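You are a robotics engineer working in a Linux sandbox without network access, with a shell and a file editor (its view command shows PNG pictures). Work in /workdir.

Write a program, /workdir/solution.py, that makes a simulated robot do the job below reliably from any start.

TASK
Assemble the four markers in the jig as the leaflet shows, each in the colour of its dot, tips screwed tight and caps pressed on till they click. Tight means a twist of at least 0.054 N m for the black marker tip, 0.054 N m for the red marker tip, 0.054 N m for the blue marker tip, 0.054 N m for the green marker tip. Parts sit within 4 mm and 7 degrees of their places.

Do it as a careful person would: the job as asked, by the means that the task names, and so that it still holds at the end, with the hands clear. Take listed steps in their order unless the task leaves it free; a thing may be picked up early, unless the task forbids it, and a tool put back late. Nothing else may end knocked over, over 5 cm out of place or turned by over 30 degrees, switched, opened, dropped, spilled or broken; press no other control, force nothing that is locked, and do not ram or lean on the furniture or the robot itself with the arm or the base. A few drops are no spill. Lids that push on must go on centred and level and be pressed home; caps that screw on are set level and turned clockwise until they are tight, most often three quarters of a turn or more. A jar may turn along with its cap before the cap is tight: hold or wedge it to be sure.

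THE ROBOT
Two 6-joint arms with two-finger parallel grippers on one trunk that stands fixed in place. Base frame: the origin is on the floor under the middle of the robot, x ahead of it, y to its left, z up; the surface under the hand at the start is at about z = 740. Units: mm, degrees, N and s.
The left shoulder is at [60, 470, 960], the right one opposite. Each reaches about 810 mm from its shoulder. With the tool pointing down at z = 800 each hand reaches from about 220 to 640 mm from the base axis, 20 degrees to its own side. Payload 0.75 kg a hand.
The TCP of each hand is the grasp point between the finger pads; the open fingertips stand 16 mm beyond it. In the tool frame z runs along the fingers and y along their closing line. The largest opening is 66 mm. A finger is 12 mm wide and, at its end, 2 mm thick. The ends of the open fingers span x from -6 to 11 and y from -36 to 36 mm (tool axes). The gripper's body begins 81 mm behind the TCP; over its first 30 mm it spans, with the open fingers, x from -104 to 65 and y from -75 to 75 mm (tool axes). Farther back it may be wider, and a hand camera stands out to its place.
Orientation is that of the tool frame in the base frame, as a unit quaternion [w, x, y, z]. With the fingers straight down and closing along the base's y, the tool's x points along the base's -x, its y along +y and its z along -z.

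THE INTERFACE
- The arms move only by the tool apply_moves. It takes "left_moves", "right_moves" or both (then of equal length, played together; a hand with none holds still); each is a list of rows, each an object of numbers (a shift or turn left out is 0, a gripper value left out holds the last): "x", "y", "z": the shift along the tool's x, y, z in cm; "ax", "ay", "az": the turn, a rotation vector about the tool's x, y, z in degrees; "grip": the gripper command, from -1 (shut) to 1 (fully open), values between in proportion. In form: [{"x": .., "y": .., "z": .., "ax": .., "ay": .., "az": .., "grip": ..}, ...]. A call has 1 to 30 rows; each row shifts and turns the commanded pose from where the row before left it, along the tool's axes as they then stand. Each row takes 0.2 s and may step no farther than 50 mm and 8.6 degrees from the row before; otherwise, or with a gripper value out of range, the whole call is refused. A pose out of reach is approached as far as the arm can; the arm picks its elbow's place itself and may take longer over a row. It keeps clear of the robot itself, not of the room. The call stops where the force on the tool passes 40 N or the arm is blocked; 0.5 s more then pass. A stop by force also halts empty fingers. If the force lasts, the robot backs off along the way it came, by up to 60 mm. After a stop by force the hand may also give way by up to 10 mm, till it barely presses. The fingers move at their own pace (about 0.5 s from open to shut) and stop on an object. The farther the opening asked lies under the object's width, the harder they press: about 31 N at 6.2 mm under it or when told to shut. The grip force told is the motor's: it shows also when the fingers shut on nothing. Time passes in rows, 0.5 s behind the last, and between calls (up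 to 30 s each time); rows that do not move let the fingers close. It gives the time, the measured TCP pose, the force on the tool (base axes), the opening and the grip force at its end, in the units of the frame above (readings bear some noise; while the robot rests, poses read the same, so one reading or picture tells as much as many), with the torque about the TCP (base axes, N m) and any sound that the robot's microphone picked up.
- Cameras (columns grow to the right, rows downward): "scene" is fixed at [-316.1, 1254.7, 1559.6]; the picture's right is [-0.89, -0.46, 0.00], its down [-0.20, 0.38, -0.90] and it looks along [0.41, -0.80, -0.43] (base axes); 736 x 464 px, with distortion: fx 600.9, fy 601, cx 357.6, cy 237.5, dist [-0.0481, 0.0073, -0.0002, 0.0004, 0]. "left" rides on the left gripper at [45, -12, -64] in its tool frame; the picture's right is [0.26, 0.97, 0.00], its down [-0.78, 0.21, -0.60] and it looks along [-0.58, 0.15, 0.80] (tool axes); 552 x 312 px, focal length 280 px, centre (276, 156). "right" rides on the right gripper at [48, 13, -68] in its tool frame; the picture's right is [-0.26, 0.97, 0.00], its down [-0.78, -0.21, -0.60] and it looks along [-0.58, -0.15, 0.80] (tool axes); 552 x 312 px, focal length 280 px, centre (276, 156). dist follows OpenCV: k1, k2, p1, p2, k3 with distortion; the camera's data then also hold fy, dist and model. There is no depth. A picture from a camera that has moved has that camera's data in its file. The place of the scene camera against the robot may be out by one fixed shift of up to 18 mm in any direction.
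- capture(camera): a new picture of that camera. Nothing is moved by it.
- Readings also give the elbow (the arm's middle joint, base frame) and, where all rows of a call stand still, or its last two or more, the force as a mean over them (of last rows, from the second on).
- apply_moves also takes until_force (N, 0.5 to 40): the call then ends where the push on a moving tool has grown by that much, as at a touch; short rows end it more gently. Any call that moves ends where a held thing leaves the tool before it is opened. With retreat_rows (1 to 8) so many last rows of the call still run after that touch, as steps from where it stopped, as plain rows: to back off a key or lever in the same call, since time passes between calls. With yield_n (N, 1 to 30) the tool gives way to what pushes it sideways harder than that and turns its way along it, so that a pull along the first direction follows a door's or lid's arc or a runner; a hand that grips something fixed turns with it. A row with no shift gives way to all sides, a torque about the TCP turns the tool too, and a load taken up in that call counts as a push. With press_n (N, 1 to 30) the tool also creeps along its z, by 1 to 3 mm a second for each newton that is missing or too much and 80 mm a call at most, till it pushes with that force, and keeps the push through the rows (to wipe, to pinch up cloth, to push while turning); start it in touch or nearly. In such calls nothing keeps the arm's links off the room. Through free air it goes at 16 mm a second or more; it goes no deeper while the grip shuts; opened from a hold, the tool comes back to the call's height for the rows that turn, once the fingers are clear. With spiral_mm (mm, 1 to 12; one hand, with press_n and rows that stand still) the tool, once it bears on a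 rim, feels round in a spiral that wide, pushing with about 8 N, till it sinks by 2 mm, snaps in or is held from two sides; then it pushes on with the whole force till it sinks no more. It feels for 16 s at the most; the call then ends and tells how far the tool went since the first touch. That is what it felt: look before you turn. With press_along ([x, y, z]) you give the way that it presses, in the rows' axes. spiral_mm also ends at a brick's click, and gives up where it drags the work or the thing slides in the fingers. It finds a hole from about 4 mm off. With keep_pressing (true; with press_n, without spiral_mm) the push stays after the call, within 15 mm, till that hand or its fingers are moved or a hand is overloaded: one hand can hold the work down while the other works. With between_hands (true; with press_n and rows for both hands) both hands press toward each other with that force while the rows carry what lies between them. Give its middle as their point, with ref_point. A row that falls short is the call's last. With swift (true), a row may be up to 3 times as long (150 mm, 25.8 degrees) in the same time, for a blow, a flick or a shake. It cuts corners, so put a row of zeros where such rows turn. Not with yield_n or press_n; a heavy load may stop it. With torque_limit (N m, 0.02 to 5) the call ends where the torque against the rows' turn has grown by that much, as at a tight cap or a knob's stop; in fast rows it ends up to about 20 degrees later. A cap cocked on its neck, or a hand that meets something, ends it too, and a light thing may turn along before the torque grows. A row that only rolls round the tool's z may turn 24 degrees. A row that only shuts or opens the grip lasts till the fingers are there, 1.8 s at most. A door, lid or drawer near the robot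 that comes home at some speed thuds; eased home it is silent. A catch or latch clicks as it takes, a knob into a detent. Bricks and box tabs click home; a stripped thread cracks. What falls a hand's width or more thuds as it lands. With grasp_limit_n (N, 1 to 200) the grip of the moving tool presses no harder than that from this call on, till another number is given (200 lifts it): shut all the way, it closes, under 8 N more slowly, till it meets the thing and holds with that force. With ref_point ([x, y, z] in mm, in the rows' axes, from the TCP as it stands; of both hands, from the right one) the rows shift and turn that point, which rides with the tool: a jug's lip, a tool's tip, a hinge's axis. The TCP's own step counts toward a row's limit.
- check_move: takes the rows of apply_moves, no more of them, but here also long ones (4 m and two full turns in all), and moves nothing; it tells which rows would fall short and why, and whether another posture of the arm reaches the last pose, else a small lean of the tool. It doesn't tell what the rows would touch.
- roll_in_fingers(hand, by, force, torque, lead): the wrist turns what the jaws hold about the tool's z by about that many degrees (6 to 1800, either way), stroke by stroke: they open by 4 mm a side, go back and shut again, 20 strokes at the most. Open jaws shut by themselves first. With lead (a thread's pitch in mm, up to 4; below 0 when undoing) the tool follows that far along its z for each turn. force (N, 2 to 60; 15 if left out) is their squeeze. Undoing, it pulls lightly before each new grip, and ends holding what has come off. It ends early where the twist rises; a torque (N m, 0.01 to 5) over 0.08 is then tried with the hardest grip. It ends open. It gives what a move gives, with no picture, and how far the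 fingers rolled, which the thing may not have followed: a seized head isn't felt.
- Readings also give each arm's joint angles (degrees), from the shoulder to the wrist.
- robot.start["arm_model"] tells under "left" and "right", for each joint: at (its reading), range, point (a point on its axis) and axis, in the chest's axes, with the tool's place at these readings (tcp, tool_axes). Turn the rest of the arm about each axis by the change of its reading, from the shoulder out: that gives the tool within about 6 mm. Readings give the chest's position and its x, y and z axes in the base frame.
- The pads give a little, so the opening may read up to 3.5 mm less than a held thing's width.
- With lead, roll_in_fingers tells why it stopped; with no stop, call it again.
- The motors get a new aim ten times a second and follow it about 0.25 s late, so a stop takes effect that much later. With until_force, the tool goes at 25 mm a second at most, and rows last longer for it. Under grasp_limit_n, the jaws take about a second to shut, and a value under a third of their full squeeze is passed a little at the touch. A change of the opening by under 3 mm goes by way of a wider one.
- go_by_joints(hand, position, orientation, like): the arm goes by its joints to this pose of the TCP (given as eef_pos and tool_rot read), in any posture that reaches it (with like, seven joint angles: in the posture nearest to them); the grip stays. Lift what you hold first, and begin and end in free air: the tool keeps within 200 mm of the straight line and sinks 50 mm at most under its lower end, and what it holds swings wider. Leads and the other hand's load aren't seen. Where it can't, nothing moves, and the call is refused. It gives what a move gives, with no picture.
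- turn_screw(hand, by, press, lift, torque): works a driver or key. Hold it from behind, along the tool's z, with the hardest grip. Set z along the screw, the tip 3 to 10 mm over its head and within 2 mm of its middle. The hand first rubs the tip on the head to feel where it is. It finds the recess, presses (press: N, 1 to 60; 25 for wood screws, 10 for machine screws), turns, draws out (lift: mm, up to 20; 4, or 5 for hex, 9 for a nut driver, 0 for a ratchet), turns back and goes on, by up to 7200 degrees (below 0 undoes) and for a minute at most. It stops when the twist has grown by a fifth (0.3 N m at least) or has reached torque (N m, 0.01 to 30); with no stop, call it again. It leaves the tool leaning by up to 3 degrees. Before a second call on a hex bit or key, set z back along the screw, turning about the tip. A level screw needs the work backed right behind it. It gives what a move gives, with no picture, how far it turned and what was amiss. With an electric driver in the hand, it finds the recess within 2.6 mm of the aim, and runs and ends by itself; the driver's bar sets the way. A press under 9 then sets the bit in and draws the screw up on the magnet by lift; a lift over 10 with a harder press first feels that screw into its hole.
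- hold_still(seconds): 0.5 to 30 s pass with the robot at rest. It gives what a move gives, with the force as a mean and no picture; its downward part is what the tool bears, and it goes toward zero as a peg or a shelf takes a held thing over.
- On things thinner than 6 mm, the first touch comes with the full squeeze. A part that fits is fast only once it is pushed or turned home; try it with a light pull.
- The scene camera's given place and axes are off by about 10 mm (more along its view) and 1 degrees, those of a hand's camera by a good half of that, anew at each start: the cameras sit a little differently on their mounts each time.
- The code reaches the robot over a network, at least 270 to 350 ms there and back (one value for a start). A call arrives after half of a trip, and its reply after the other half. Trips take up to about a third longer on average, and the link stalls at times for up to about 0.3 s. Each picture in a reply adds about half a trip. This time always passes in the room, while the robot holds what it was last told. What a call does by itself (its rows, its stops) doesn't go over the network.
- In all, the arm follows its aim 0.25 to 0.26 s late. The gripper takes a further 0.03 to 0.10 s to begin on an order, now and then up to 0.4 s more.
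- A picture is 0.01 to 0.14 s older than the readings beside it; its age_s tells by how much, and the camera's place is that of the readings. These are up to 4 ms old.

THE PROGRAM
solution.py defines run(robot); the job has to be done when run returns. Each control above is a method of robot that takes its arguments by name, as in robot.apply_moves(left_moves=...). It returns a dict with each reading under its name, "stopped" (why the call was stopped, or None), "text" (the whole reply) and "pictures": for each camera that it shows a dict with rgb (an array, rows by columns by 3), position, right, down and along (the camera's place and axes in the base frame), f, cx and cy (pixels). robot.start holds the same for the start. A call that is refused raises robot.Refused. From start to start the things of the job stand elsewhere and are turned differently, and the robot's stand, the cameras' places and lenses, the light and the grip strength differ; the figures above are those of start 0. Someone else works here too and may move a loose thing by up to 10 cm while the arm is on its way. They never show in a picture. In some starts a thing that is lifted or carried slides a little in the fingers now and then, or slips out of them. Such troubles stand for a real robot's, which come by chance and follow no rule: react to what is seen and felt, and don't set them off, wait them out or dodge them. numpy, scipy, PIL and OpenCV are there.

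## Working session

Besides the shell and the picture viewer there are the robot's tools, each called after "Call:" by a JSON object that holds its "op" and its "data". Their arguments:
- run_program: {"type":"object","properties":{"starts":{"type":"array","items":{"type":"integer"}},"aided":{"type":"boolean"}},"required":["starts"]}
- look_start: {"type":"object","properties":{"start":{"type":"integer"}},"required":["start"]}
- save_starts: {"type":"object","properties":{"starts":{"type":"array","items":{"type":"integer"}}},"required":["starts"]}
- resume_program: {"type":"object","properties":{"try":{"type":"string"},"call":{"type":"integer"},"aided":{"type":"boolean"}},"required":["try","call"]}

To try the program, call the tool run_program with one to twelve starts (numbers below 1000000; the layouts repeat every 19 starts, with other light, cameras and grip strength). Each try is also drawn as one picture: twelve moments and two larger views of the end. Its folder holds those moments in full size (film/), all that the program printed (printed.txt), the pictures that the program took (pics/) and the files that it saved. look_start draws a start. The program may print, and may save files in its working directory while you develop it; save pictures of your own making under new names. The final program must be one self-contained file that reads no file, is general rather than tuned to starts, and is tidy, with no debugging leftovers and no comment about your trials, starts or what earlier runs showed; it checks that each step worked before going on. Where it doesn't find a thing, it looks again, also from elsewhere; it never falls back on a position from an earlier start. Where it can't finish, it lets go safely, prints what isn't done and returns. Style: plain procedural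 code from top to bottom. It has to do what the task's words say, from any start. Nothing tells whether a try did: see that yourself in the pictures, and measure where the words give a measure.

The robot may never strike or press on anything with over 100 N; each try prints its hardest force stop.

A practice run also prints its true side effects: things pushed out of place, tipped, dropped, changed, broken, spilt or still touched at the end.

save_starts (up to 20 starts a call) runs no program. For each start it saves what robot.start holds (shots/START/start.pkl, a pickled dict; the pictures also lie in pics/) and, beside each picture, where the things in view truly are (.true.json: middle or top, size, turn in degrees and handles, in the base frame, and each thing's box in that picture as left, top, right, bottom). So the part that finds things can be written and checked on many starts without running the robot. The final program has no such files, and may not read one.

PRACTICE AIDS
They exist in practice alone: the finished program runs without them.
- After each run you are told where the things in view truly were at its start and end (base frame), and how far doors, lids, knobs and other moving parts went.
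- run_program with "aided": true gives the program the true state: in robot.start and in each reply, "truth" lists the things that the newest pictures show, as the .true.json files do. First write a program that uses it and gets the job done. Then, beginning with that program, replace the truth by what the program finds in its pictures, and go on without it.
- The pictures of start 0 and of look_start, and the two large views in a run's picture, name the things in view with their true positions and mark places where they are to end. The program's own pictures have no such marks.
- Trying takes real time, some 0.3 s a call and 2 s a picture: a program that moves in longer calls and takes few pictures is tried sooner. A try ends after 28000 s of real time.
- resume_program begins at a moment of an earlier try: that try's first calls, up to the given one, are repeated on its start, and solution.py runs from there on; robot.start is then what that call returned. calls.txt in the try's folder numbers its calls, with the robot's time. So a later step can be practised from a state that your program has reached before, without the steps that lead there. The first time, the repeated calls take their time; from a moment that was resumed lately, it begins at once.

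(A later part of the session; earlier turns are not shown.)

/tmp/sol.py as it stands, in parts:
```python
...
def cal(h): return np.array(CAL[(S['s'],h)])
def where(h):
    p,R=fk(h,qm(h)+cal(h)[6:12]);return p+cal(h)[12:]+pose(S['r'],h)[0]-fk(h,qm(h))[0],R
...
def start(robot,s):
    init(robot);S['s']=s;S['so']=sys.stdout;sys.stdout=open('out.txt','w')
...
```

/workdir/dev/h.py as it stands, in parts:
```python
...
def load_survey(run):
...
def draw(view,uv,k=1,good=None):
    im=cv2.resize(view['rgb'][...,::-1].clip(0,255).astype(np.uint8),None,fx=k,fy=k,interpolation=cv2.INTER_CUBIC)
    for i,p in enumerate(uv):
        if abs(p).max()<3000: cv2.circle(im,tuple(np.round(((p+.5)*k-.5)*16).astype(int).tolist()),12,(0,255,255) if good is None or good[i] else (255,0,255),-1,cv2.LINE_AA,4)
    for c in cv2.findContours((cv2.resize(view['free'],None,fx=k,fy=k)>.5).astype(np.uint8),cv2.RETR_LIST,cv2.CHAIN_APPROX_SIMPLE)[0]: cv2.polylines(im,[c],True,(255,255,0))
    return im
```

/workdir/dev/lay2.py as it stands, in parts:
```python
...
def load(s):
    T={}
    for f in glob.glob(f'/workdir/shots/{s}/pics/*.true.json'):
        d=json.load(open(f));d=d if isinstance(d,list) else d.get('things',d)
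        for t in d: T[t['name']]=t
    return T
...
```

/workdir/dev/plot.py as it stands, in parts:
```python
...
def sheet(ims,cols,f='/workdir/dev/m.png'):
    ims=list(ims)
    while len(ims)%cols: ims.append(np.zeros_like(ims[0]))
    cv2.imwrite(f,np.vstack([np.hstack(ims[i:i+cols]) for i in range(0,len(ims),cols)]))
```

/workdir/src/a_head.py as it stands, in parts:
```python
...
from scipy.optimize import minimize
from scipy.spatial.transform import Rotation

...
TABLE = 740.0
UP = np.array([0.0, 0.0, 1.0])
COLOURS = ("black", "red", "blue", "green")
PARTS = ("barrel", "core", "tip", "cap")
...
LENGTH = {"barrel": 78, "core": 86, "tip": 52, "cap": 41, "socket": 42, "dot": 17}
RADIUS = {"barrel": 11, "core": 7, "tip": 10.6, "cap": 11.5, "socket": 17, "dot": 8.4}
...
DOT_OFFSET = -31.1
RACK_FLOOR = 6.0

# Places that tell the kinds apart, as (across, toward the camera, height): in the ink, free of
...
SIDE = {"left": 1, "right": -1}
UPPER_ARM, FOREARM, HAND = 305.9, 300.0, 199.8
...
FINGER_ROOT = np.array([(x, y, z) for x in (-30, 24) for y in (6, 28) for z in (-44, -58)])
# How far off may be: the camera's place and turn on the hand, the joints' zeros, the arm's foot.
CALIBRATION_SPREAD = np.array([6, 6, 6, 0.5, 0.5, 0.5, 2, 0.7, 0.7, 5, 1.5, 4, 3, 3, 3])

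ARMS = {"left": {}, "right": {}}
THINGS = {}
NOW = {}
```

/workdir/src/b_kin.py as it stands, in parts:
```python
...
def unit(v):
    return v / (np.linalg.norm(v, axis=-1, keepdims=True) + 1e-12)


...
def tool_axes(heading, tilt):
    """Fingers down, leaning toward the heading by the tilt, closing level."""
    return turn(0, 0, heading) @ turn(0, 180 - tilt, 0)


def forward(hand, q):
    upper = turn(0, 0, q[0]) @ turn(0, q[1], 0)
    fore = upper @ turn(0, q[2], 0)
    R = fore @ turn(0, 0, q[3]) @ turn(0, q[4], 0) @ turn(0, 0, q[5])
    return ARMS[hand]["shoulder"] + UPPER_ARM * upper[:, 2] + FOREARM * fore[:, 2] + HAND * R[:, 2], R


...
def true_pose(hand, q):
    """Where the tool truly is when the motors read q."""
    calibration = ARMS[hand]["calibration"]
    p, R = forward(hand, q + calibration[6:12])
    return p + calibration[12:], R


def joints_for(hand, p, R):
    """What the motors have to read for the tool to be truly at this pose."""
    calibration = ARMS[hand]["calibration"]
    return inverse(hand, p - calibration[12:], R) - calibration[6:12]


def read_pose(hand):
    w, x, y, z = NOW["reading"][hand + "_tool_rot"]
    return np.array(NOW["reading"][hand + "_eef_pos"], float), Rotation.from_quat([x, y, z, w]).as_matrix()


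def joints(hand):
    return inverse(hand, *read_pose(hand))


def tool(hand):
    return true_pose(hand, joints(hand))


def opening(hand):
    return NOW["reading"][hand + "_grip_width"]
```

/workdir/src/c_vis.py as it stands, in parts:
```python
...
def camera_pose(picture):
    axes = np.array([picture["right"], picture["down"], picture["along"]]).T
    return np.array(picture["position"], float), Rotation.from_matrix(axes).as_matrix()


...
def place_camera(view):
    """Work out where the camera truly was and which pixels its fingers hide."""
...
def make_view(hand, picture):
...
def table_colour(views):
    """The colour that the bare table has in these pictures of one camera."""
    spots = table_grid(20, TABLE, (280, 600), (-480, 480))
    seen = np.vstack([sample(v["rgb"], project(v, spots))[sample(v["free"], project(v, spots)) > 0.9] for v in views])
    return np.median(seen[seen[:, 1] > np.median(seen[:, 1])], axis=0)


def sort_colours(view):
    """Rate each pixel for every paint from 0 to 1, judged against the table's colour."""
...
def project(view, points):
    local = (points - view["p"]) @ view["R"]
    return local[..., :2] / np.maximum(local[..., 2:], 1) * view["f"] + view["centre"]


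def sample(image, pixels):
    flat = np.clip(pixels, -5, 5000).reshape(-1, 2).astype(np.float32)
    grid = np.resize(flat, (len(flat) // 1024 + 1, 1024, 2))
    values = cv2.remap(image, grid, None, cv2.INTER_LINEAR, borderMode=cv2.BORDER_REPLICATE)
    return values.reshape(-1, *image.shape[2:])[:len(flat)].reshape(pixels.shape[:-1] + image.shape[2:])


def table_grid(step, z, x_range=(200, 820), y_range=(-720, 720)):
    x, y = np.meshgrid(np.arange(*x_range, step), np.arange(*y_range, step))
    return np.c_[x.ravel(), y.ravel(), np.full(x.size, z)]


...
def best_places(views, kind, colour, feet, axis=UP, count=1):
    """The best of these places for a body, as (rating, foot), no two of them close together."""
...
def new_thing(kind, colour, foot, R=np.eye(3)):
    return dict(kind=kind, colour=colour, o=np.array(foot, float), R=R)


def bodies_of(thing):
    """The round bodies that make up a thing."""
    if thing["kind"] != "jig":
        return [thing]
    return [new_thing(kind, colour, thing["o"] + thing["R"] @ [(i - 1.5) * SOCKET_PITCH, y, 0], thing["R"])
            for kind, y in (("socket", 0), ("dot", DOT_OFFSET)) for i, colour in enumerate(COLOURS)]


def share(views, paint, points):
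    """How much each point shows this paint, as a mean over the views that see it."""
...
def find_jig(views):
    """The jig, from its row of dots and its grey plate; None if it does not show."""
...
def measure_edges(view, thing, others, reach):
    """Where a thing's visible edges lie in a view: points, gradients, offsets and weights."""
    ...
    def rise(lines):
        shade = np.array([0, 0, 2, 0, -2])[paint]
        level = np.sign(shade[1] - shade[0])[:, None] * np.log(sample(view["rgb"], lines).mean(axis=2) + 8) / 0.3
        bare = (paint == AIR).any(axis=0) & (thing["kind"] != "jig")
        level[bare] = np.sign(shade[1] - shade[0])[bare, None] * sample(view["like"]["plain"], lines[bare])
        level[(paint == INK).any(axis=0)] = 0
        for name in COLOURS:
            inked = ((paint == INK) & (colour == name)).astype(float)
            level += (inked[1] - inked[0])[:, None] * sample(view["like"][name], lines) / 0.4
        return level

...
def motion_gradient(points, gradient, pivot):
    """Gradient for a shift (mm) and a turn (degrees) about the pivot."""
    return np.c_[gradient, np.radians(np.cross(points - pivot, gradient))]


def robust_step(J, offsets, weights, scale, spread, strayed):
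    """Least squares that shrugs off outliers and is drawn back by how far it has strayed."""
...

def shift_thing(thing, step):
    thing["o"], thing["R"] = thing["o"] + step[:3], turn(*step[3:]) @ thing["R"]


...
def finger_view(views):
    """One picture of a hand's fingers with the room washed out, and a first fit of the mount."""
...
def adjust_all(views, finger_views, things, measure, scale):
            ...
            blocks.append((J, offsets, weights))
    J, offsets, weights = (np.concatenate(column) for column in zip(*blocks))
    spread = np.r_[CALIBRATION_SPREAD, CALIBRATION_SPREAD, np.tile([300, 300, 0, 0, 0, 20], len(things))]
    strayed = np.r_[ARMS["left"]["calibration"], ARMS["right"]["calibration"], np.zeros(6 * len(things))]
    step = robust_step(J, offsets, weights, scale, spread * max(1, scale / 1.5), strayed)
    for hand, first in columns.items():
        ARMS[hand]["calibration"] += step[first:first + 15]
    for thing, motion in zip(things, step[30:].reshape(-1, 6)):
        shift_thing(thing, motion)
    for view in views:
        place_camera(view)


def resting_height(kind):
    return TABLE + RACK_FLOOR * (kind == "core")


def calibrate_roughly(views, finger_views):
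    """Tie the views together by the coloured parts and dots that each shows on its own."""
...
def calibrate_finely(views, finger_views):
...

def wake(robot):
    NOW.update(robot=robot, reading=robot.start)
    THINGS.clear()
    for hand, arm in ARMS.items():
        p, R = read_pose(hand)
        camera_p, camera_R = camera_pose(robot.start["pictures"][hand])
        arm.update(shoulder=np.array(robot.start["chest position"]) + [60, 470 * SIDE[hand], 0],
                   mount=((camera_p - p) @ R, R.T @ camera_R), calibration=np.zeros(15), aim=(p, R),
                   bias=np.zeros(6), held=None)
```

View /workdir/dev/m.png

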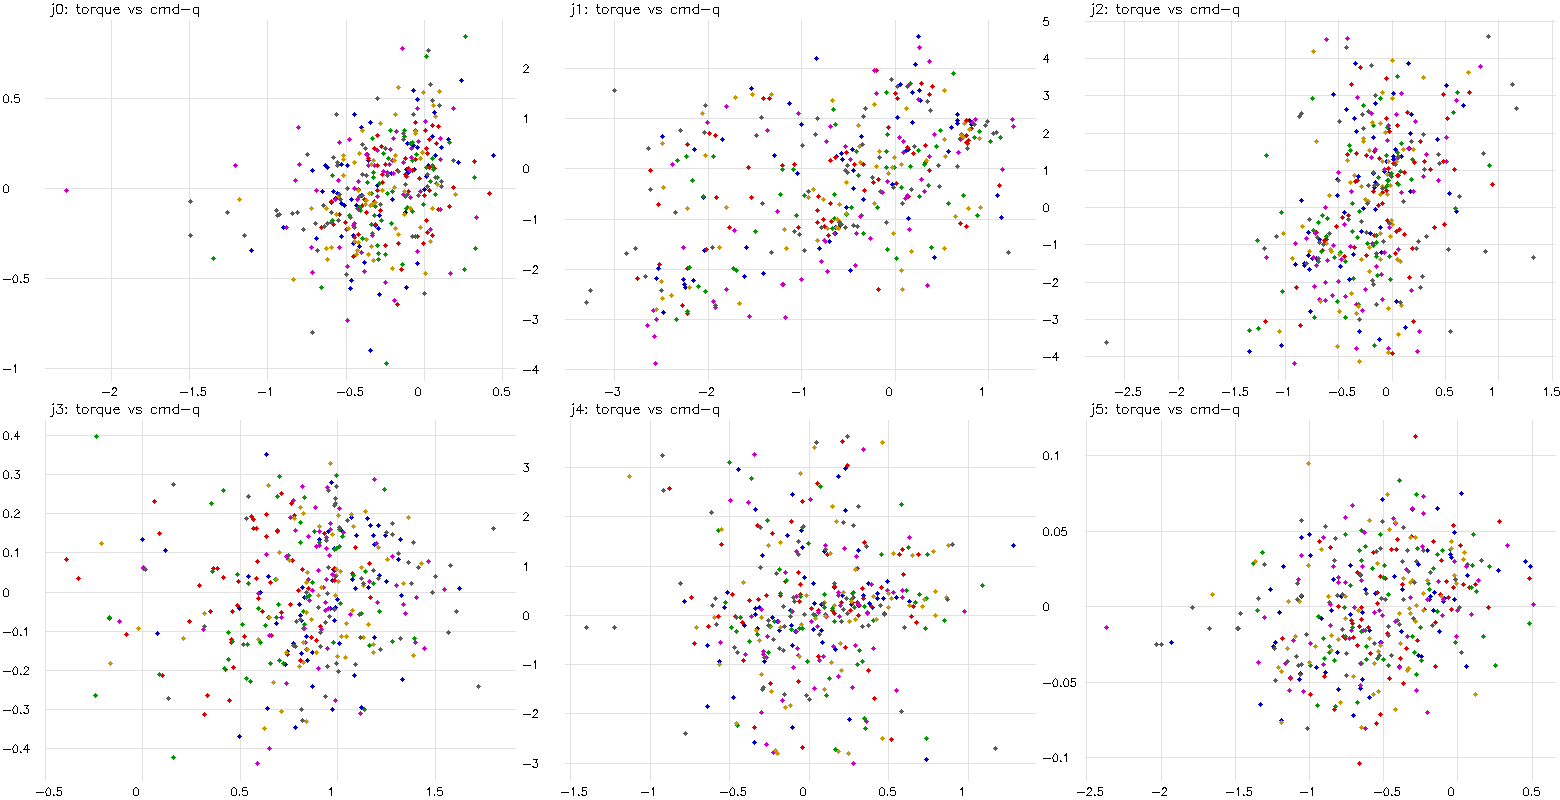

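```bash
cd /workdir && python3 - <<'EOF'
s=open('src/a_head.py').read()
s=s.replace('''RACK_FLOOR = 6.0
''','''RACK_FLOOR, RACK_TOP = 6.0, 18.0
# Heights over the table of a part's foot where it meets what it goes into, and where it ends up.
MOUTH = {"barrel": 42, "core": 94, "tip": 106, "cap": 138}
SEAT = {"barrel": 16, "core": 20, "tip": 94, "cap": 114}
# How high over its foot a part is held.
GRIP = {"barrel": 64, "core": 72, "tip": 13, "cap": 28}
''')
s=s.replace('''# How far off may be:''','''# The gripper as balls (x, y, z, radius); the y of a finger's ball counts from its inner face.
FINGER_BALLS = np.array([(3, 1, 13, 4.5), (2, 4, 3, 7), (0, 8, -10, 11), (0, 12, -28, 16),
                         (12, 15, -48, 14), (-12, 15, -48, 14)])
BODY_BALLS = np.array([(0, y, -75, 20) for y in (-60, -30, 0, 30, 60)]
                      + [(56, -15, -84, 16), (56, 15, -84, 16), (-95, 0, -115, 32), (-50, 0, -105, 25),
                         (0, 0, -120, 35), (0, 0, -160, 35), (0, 0, -200, 40)])
PAD = np.array([1.5, 0.0, 11.0])
LOWEST_JOINTS = np.array([-100, -60, 18, -150, 15, -168])
HIGHEST_JOINTS = np.array([100, 76, 150, 150, 122, 168])
STIFFNESS = np.array([43, 200, 200, 78, 37, 10.4])  # N m for a radian of each joint
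# How far off may be:''')
open('src/a_head.py','w').write(s)

s=open('src/c_vis.py').read()
s=s.replace('''def shift_thing(thing, step):
    thing["o"], thing["R"] = thing["o"] + step[:3], turn(*step[3:]) @ thing["R"]
''','''def shift_thing(thing, step, pivot):
    thing["o"] = pivot + step[:3] + turn(*step[3:]) @ (thing["o"] - pivot)
    thing["R"] = turn(*step[3:]) @ thing["R"]


def point_on(thing, height):
    return thing["o"] + height * thing["R"][:, 2]


def refine(views, thing, others, spread, reaches=(4, 2, 1, 0.6)):
    """A copy of the thing moved onto its edges, and the share of its outline that fits there."""
    thing, strayed = dict(thing), np.zeros(6)
    for reach in reaches:
        pivot = point_on(thing, GRIP.get(thing["kind"], 0))
        pixels = max(2, round(reach * views[-1]["f"] / np.linalg.norm(pivot - views[-1]["p"])))
        edges = [measure_edges(view, thing, others, pixels) for view in views]
        points, gradient, offsets, weights = (np.concatenate(column) for column in zip(*edges))
        J = motion_gradient(points, gradient, pivot)
        step = robust_step(J, offsets, weights, pixels / 3, np.array(spread), strayed)
        shift_thing(thing, step, pivot)
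        strayed += step
    return thing, np.sum((weights > 0) & (abs(offsets - J @ step) < 1.2)) / (len(points) + 8)
''')
s=s.replace('''        shift_thing(thing, motion)
''','''        shift_thing(thing, motion, thing["o"])
''')
s=s.replace('''    flat = np.clip(pixels, -5, 5000).reshape(-1, 2).astype(np.float32)
    grid = np.resize(flat, (len(flat) // 1024 + 1, 1024, 2))''','''    flat = np.clip(pixels, -5, 5000).reshape(-1, 2).astype(np.float32)
    grid = np.resize(flat, (len(flat) // 1024 + 1, 1024, 2))''')
s=s.replace('''            level += (inked[1] - inked[0])[:, None] * sample(view["like"][name], lines) / 0.4
''','''            like = sample(view["like"][name], lines) / 0.4 if name != "black" else -brightness
            level += (inked[1] - inked[0])[:, None] * like
''')
s=s.replace('''        level = np.sign(shade[1] - shade[0])[:, None] * np.log(sample(view["rgb"], lines).mean(axis=2) + 8) / 0.3
''','''        brightness = np.log(sample(view["rgb"], lines).mean(axis=2) + 8) / 0.3
        level = np.sign(shade[1] - shade[0])[:, None] * brightness
''')
a=s.index('def wake(robot)')
s=s[:a].rstrip()+'\n'
open('src/c_vis.py','w').write(s)
EOF
cat > src/d_move.py <<'EOF'


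# ---------------------------------------------------------------- room to move

def points_of(thing):
    """Points all over a thing's outside."""
    points = []
    for body in bodies_of(thing):
        length, radius = LENGTH[body["kind"]], RADIUS[body["kind"]]
        shell = [(radius * np.cos(a), radius * np.sin(a), z)
                 for a in np.arange(8) * np.pi / 4 for z in np.linspace(length, 0, length // 10)]
        points.append(body["o"] + shell @ body["R"].T)
    if thing["kind"] == "jig":
        points.append(thing["o"] + table_grid(7.5, 16, (-150, 151), (-45, 46)) @ thing["R"].T)
    return np.vstack(points)


def obstacles(*spared):
    """All that stands on the table but for the spared things, and the robot's own platform."""
    points = [points_of(thing) for thing in THINGS.values()
              if not thing.get("lost") and all(thing is not other for other in spared)]
    return cKDTree(np.vstack(points + [NOW["racks"], NOW["leaflet"], table_grid(15, 834, (100, 161))]))


def gripper_balls(p, R, width, held=None):
    """Middles and radii of the balls that fill the gripper and the part that it holds."""
    fingers = FINGER_BALLS + [0, width / 2, 0, 0]
    balls = [fingers, fingers * [1, -1, 1, 1], BODY_BALLS]
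    if held:
        radius = RADIUS[held["kind"]]
        balls += [np.r_[point_on(held, z), radius] for z in np.linspace(radius, LENGTH[held["kind"]] - radius, 5)]
    balls = np.vstack(balls)
    return p + balls[:, :3] @ R.T, balls[:, 3]


def clearance(room, p, R, width, held=None):
    middles, radii = gripper_balls(p, R, width, held)
    over_table = np.where(radii < 8, 99, middles[:, 2] - TABLE)
    return (np.minimum(room.query(middles)[0], over_table) - radii).min()


def reachable(hand, p, R):
    q = joints_for(hand, p, R)
    return np.all((q > LOWEST_JOINTS) & (q < HIGHEST_JOINTS))


def within_reach(hand, p, R):
    """The place drawn toward the shoulder as far as the arm needs."""
    wrist = p - HAND * R[:, 2] - ARMS[hand]["shoulder"] - ARMS[hand]["calibration"][12:]
    excess = np.hypot(*wrist[:2]) - np.sqrt(598 ** 2 - wrist[2] ** 2)
    return p - max(excess, 0) * unit(wrist * [1, 1, 0])


# ---------------------------------------------------------------- moving

def send(hand, rows):
    """Play rows; False where the robot stopped on the way."""
    for first in range(0, len(rows), 30):
        reading = NOW["reading"] = NOW["robot"].apply_moves(**{hand + "_moves": rows[first:first + 30]})
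        NOW["heard"] += str(reading.get("heard", ""))
        if reading["stopped"] or any("out of reach" in name for name in reading):
            ARMS[hand]["aim"] = read_pose(hand)
            return False
    return True


def command(hand, aims):
    """Turn aims for the joints into rows and play them."""
    rows = []
    for q in aims:
        p0, R0 = ARMS[hand]["aim"]
        p, R = ARMS[hand]["aim"] = forward(hand, np.clip(q, LOWEST_JOINTS - 6, HIGHEST_JOINTS + 3.5))
        spin = Rotation.from_matrix(R0.T @ R).as_rotvec(degrees=True)
        only_rolls = np.allclose(np.r_[p - p0, spin[:2]], 0, atol=1e-6)
        count = int(max(np.linalg.norm(p - p0) / 48, np.linalg.norm(spin) / (23 if only_rolls else 8.4))) + 1
        for i in range(count):
            row = np.r_[(p - p0) @ R0 @ turn(*spin * i / count) / 10, spin] / count
            rows.append(dict(zip(("x", "y", "z", "ax", "ay", "az"), row.round(5).tolist())))
    return send(hand, rows)


def set_jaws(hand, width):
    return send(hand, [{"grip": float(np.clip(width / 33 - 1, -1, 1))}])


def aim_for(hand, q, way, push):
    """The aim that brings the soft joints to q while they turn this way and the pads push down."""
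    arm = ARMS[hand]
    lean = np.sin(np.radians(q[1])) * np.eye(6)[1]
    aim = q + arm["bias"] - 1.4 * lean + (arm["friction"] + 0.65 * lean) * way
    if push:
        heights = [(p + R @ PAD)[2] for p, R in (forward(hand, q + step) for step in 0.01 * np.eye(7, 6))]
        levers = (np.array(heights[:6]) - heights[6]) / np.radians(0.01) / 1000
        aim -= np.degrees(push * levers / STIFFNESS)
    return aim


def follow(hand, path, free=True):
    """Lead the joints along a path; in free air, learn from where they come to rest."""
    ways = np.clip(np.diff([joints(hand), *path], axis=0) * min(len(path), 4) / 0.15, -1, 1)
    aims = [aim_for(hand, q, way, 0) for q, way in zip(path, ways)]
    if not command(hand, aims + [aims[-1]] * 2 + [aim_for(hand, path[-1], 0, 0)]):
        return False
    if free:
        miss = np.clip(path[-1] - joints(hand), -1, 1) * abs(ways[-1])
        ARMS[hand]["bias"] += 0.5 * miss
        ARMS[hand]["friction"] = np.maximum(ARMS[hand]["friction"] + 0.08 * miss * ways[-1], 0)
    return True


def glide(hand, p, R, pace=15, free=True):
    """Go straight to a true pose, so many mm a row."""
    p0, R0 = tool(hand)
    spin = Rotation.from_matrix(R @ R0.T).as_rotvec(degrees=True)
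    count = int(max(np.linalg.norm(p - p0) / pace, np.linalg.norm(spin) / 7)) + 1
    shares = np.arange(1, count + 1) / count
    return follow(hand, [joints_for(hand, p0 + (p - p0) * s, turn(*spin * s) @ R0) for s in shares], free)


def settle(hand, p, R, point=PAD, tolerance=1.0):
    """Go to a pose and correct until this point of the tool is where it should be."""
    for _ in range(10):
        here, axes = tool(hand)
        miss = here + axes @ point - p - R @ point
        if np.hypot(*miss[:2]) < tolerance and abs(miss[2]) < 1.8:
            break
        if not glide(hand, p, R):
            return False
        tolerance *= 1.07
    return True


def travel(hand, p, R):
    """Go to a pose by a way that leads over everything on the table and keeps off the leaflet."""
    held = ARMS[hand]["held"]
    floor = 20 + max([TABLE + 95] + [point_on(part, LENGTH[part["kind"]])[2]
                                     for part in THINGS.values() if part.get("fitted")])
    leaflet = cKDTree(NOW["leaflet"])
    (p0, R0), q0, q1 = tool(hand), joints(hand), joints_for(hand, p, R)
    wrist0, wrist1 = p0 - HAND * R0[:, 2], p - HAND * R[:, 2]
    stops = [q0]
    for s in np.linspace(0, 1, int(max(np.linalg.norm(p - p0) / 40, abs(q1 - q0).max() / 15)) + 2):
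        shoulder_to_elbow = joints_for(hand, wrist0 + s * (wrist1 - wrist0) + HAND * R[:, 2], R)[:3]
        here, axes = true_pose(hand, np.r_[shoulder_to_elbow, q0[3:] + s * (q1 - q0)[3:]])
        middles, radii = gripper_balls(here, axes, opening(hand), held)
        here = within_reach(hand, here + UP * max(0, floor - (middles[:, 2] - radii).min()), axes)
        for _ in range(20):
            if 0 < s < 1 and clearance(leaflet, here, axes, opening(hand), held) < 25:
                here = here - [10, 0, 0]
        stops.append(joints_for(hand, here, axes))
    stops = np.array(stops + [q1])
    poses = [forward(hand, q) for q in stops]
    rows = np.cumsum([0] + [max(np.linalg.norm(b[0] - a[0]) / 30, Rotation.from_matrix(b[1] @ a[1].T).magnitude() * 8)
                            for a, b in zip(poses, poses[1:])])
    times = np.r_[min(0.4, rows[-1]), np.arange(1.2, rows[-1] - 1.0, 1.0), np.maximum(rows[-1] - [0.6, 0.2, 0], 0.4)]
    return follow(hand, np.array([np.interp(times, rows, column) for column in stops.T]).T)


def park(hand):
    p, R = np.array([280.0, 460 * SIDE[hand], 1050]), tool_axes(0, 0)
    if np.linalg.norm(tool(hand)[0] - p) > 40:
        travel(hand, p, R)


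def other_hand(hand):
    return "left" if hand == "right" else "right"
EOF
cat > src/e_look.py <<'EOF'


# ---------------------------------------------------------------- looking around

def look(hand):
    view = make_view(hand, NOW["robot"].capture(camera=hand)["pictures"][hand])
    if "table" in ARMS[hand]:
        sort_colours(view)
    return view


def look_from(hand, x, y, z, heading, tilt):
    """A view from a pose that is given for the left hand and mirrored for the right one."""
    park(other_hand(hand))
    travel(hand, np.array([x, y * SIDE[hand], z], float), tool_axes(heading * SIDE[hand], tilt))
    return look(hand)


def find_leaflet(views):
    """Points on the leaflet, which leans back from a straight foot line beyond the bare table."""
    grid = table_grid(5, TABLE, (400, 1000), (-600, 600))
    plain, bare = (share(views, paint, grid).reshape(240, 120).astype(np.float32) for paint in ("plain", "table"))
    feet = table_grid(6, TABLE, (520, 800), (-300, 300))
    along = np.linspace(-200, 200, 11)
    probes = [(plain, [(x, y, 0) for x in (7, 14) for y in along]),
              (1 - bare, [(x, y, 0) for x in (60, 120) for y in along[2:-2]]),
              (bare, [(-8, y, 0) for y in along] + [(0, y, 0) for y in (-235, -222, 222, 235)])]
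    best, foot, R = 0, None, None
    for axes in (turn(0, 0, yaw) for yaw in range(-30, 31, 2)):
        rating = np.prod([sample(image, ((feet[:, None] + points @ axes.T)[..., :2] - [400, -600]) / 5).mean(axis=1)
                          for image, points in probes], axis=0)
        if rating.max() >= best:
            best, foot, R = rating.max(), feet[rating.argmax()], axes
    return foot + table_grid(12, 0, (0, 320), (-216, 217)) @ (R @ turn(0, -60, 0)).T


def find_racks(views):
    grid = table_grid(6, TABLE + RACK_TOP, (230, 800), (-660, 660))
    return grid[share(views, "wood", grid) > 0.5]


def survey():
    """Look over the table with both hands, calibrate them on what they see and find everything."""
    views, finger_views = [], []
    for hand, arm in ARMS.items():
        set_jaws(hand, 66)
        own = [look_from(hand, *pose) for pose in SURVEY_POSES]
        arm["table"] = table_colour(own)
        finger_views.append(finger_view(own))
        for view in own:
            place_camera(view)
            sort_colours(view)
        views += own
    calibrate_roughly(views, finger_views)
    THINGS["jig", None] = find_jig(views)
    for kind in PARTS:
        for colour in COLOURS:
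            rating, foot = best_places(views, kind, colour, table_grid(3, resting_height(kind)))[0]
            THINGS[kind, colour] = dict(new_thing(kind, colour, foot), lost=rating < 0.25,
                                        hidden_below=(TABLE + RACK_TOP + 4) * (kind == "core"))
    calibrate_finely(views, finger_views)
    NOW.update(leaflet=find_leaflet(views), racks=find_racks(views))


def wake(robot):
    NOW.update(robot=robot, reading=robot.start, heard="", leaflet=np.zeros((0, 3)))
    THINGS.clear()
    for hand, arm in ARMS.items():
        p, R = read_pose(hand)
        camera_p, camera_R = camera_pose(robot.start["pictures"][hand])
        arm.clear()
        arm.update(shoulder=np.array(robot.start["chest position"]) + [60, 470 * SIDE[hand], 0],
                   mount=((camera_p - p) @ R, R.T @ camera_R), calibration=np.zeros(15), aim=(p, R),
                   bias=np.zeros(6), friction=np.array([0.17, 0.8, 0.3, 0.13, 0.25, 0.17]), held=None)
EOF
python3 - <<'EOF'
s=open('/workdir/src/a_head.py').read()
s=s.replace('''from scipy.spatial.transform''','''from scipy.spatial import cKDTree
from scipy.spatial.transform''')
s=s.replace('''
ARMS = {''','''# Where the left hand looks from, as (x, y, z, heading, tilt).
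SURVEY_POSES = [(330, 340, 960, -35, 15), (520, 430, 1010, -90, 0), (280, 130, 1060, -55, 0), (330, 60, 930, -25, 0),
                (420, 130, 1010, 75, 0), (240, 90, 1060, -10, 0), (240, 250, 1060, -5, 0), (240, 400, 1060, 0, -5)]

ARMS = {''')
open('/workdir/src/a_head.py','w').write(s)
EOF
cat > dev/t7.py <<'EOF'
exec(open('/workdir/dev/h.py').read())
ims=[]
for s in (21,23,28,29,30,31,35,37):
    run=f'017_start{s}'
    V,T=load_survey(run);A,TH=pickle.load(open(f'/workdir/runs/{run}/cal.pkl','rb'));THINGS.update(TH)
    for h in ARMS: ARMS[h].update(A[h])
    for v in V: place_camera(v);sort_colours(v)
    t=time.time();Lf=find_leaflet(V);Rk=find_racks(V);print(s,Lf[0],Lf[-27],time.time()-t)
    c=NOW['robot'].start['pictures']['scene'];p,R=camera_pose(c);sv=dict(p=p,R=R,f=c['f'],centre=np.array([c['cx'],c['cy']]),rgb=c['rgb'].astype(np.float32),free=np.ones((464,736),np.float32))
    im=draw(sv,project(sv,np.vstack([Lf[::2],Rk[::3]])));ims+=[cv2.resize(im[100:412,50:602],(552,312))]
    v=V[3];ims.append(draw(v,project(v,np.vstack([Lf,Rk[::3]]))))
sheet(ims[:15],3)
EOF
python3 dev/t7.py
```

```text
21 [ 754.06 -153.9   740.  ] [693.94 273.9  740.  ] 0.18274474143981934
23 [773.51 -98.72 740.  ] [698.49 326.72 740.  ] 0.18178081512451172
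28 [ 754. -222.  740.] [754. 210. 740.] 0.18447136878967285
29 [ 772.06 -243.9   740.  ] [711.94 183.9  740.  ] 0.18425536155700684
30 [ 754.06 -273.9   740.  ] [693.94 153.9  740.  ] 0.19000554084777832
31 [ 674.46 -239.87  740.  ] [689.54 191.87 740.  ] 0.18044185638427734
35 [ 680.46 -371.87  740.  ] [695.54  59.87 740.  ] 0.19668364524841309
37 [ 672.93 -239.47  740.  ] [703.07 191.47 740.  ] 0.18919014930725098
```

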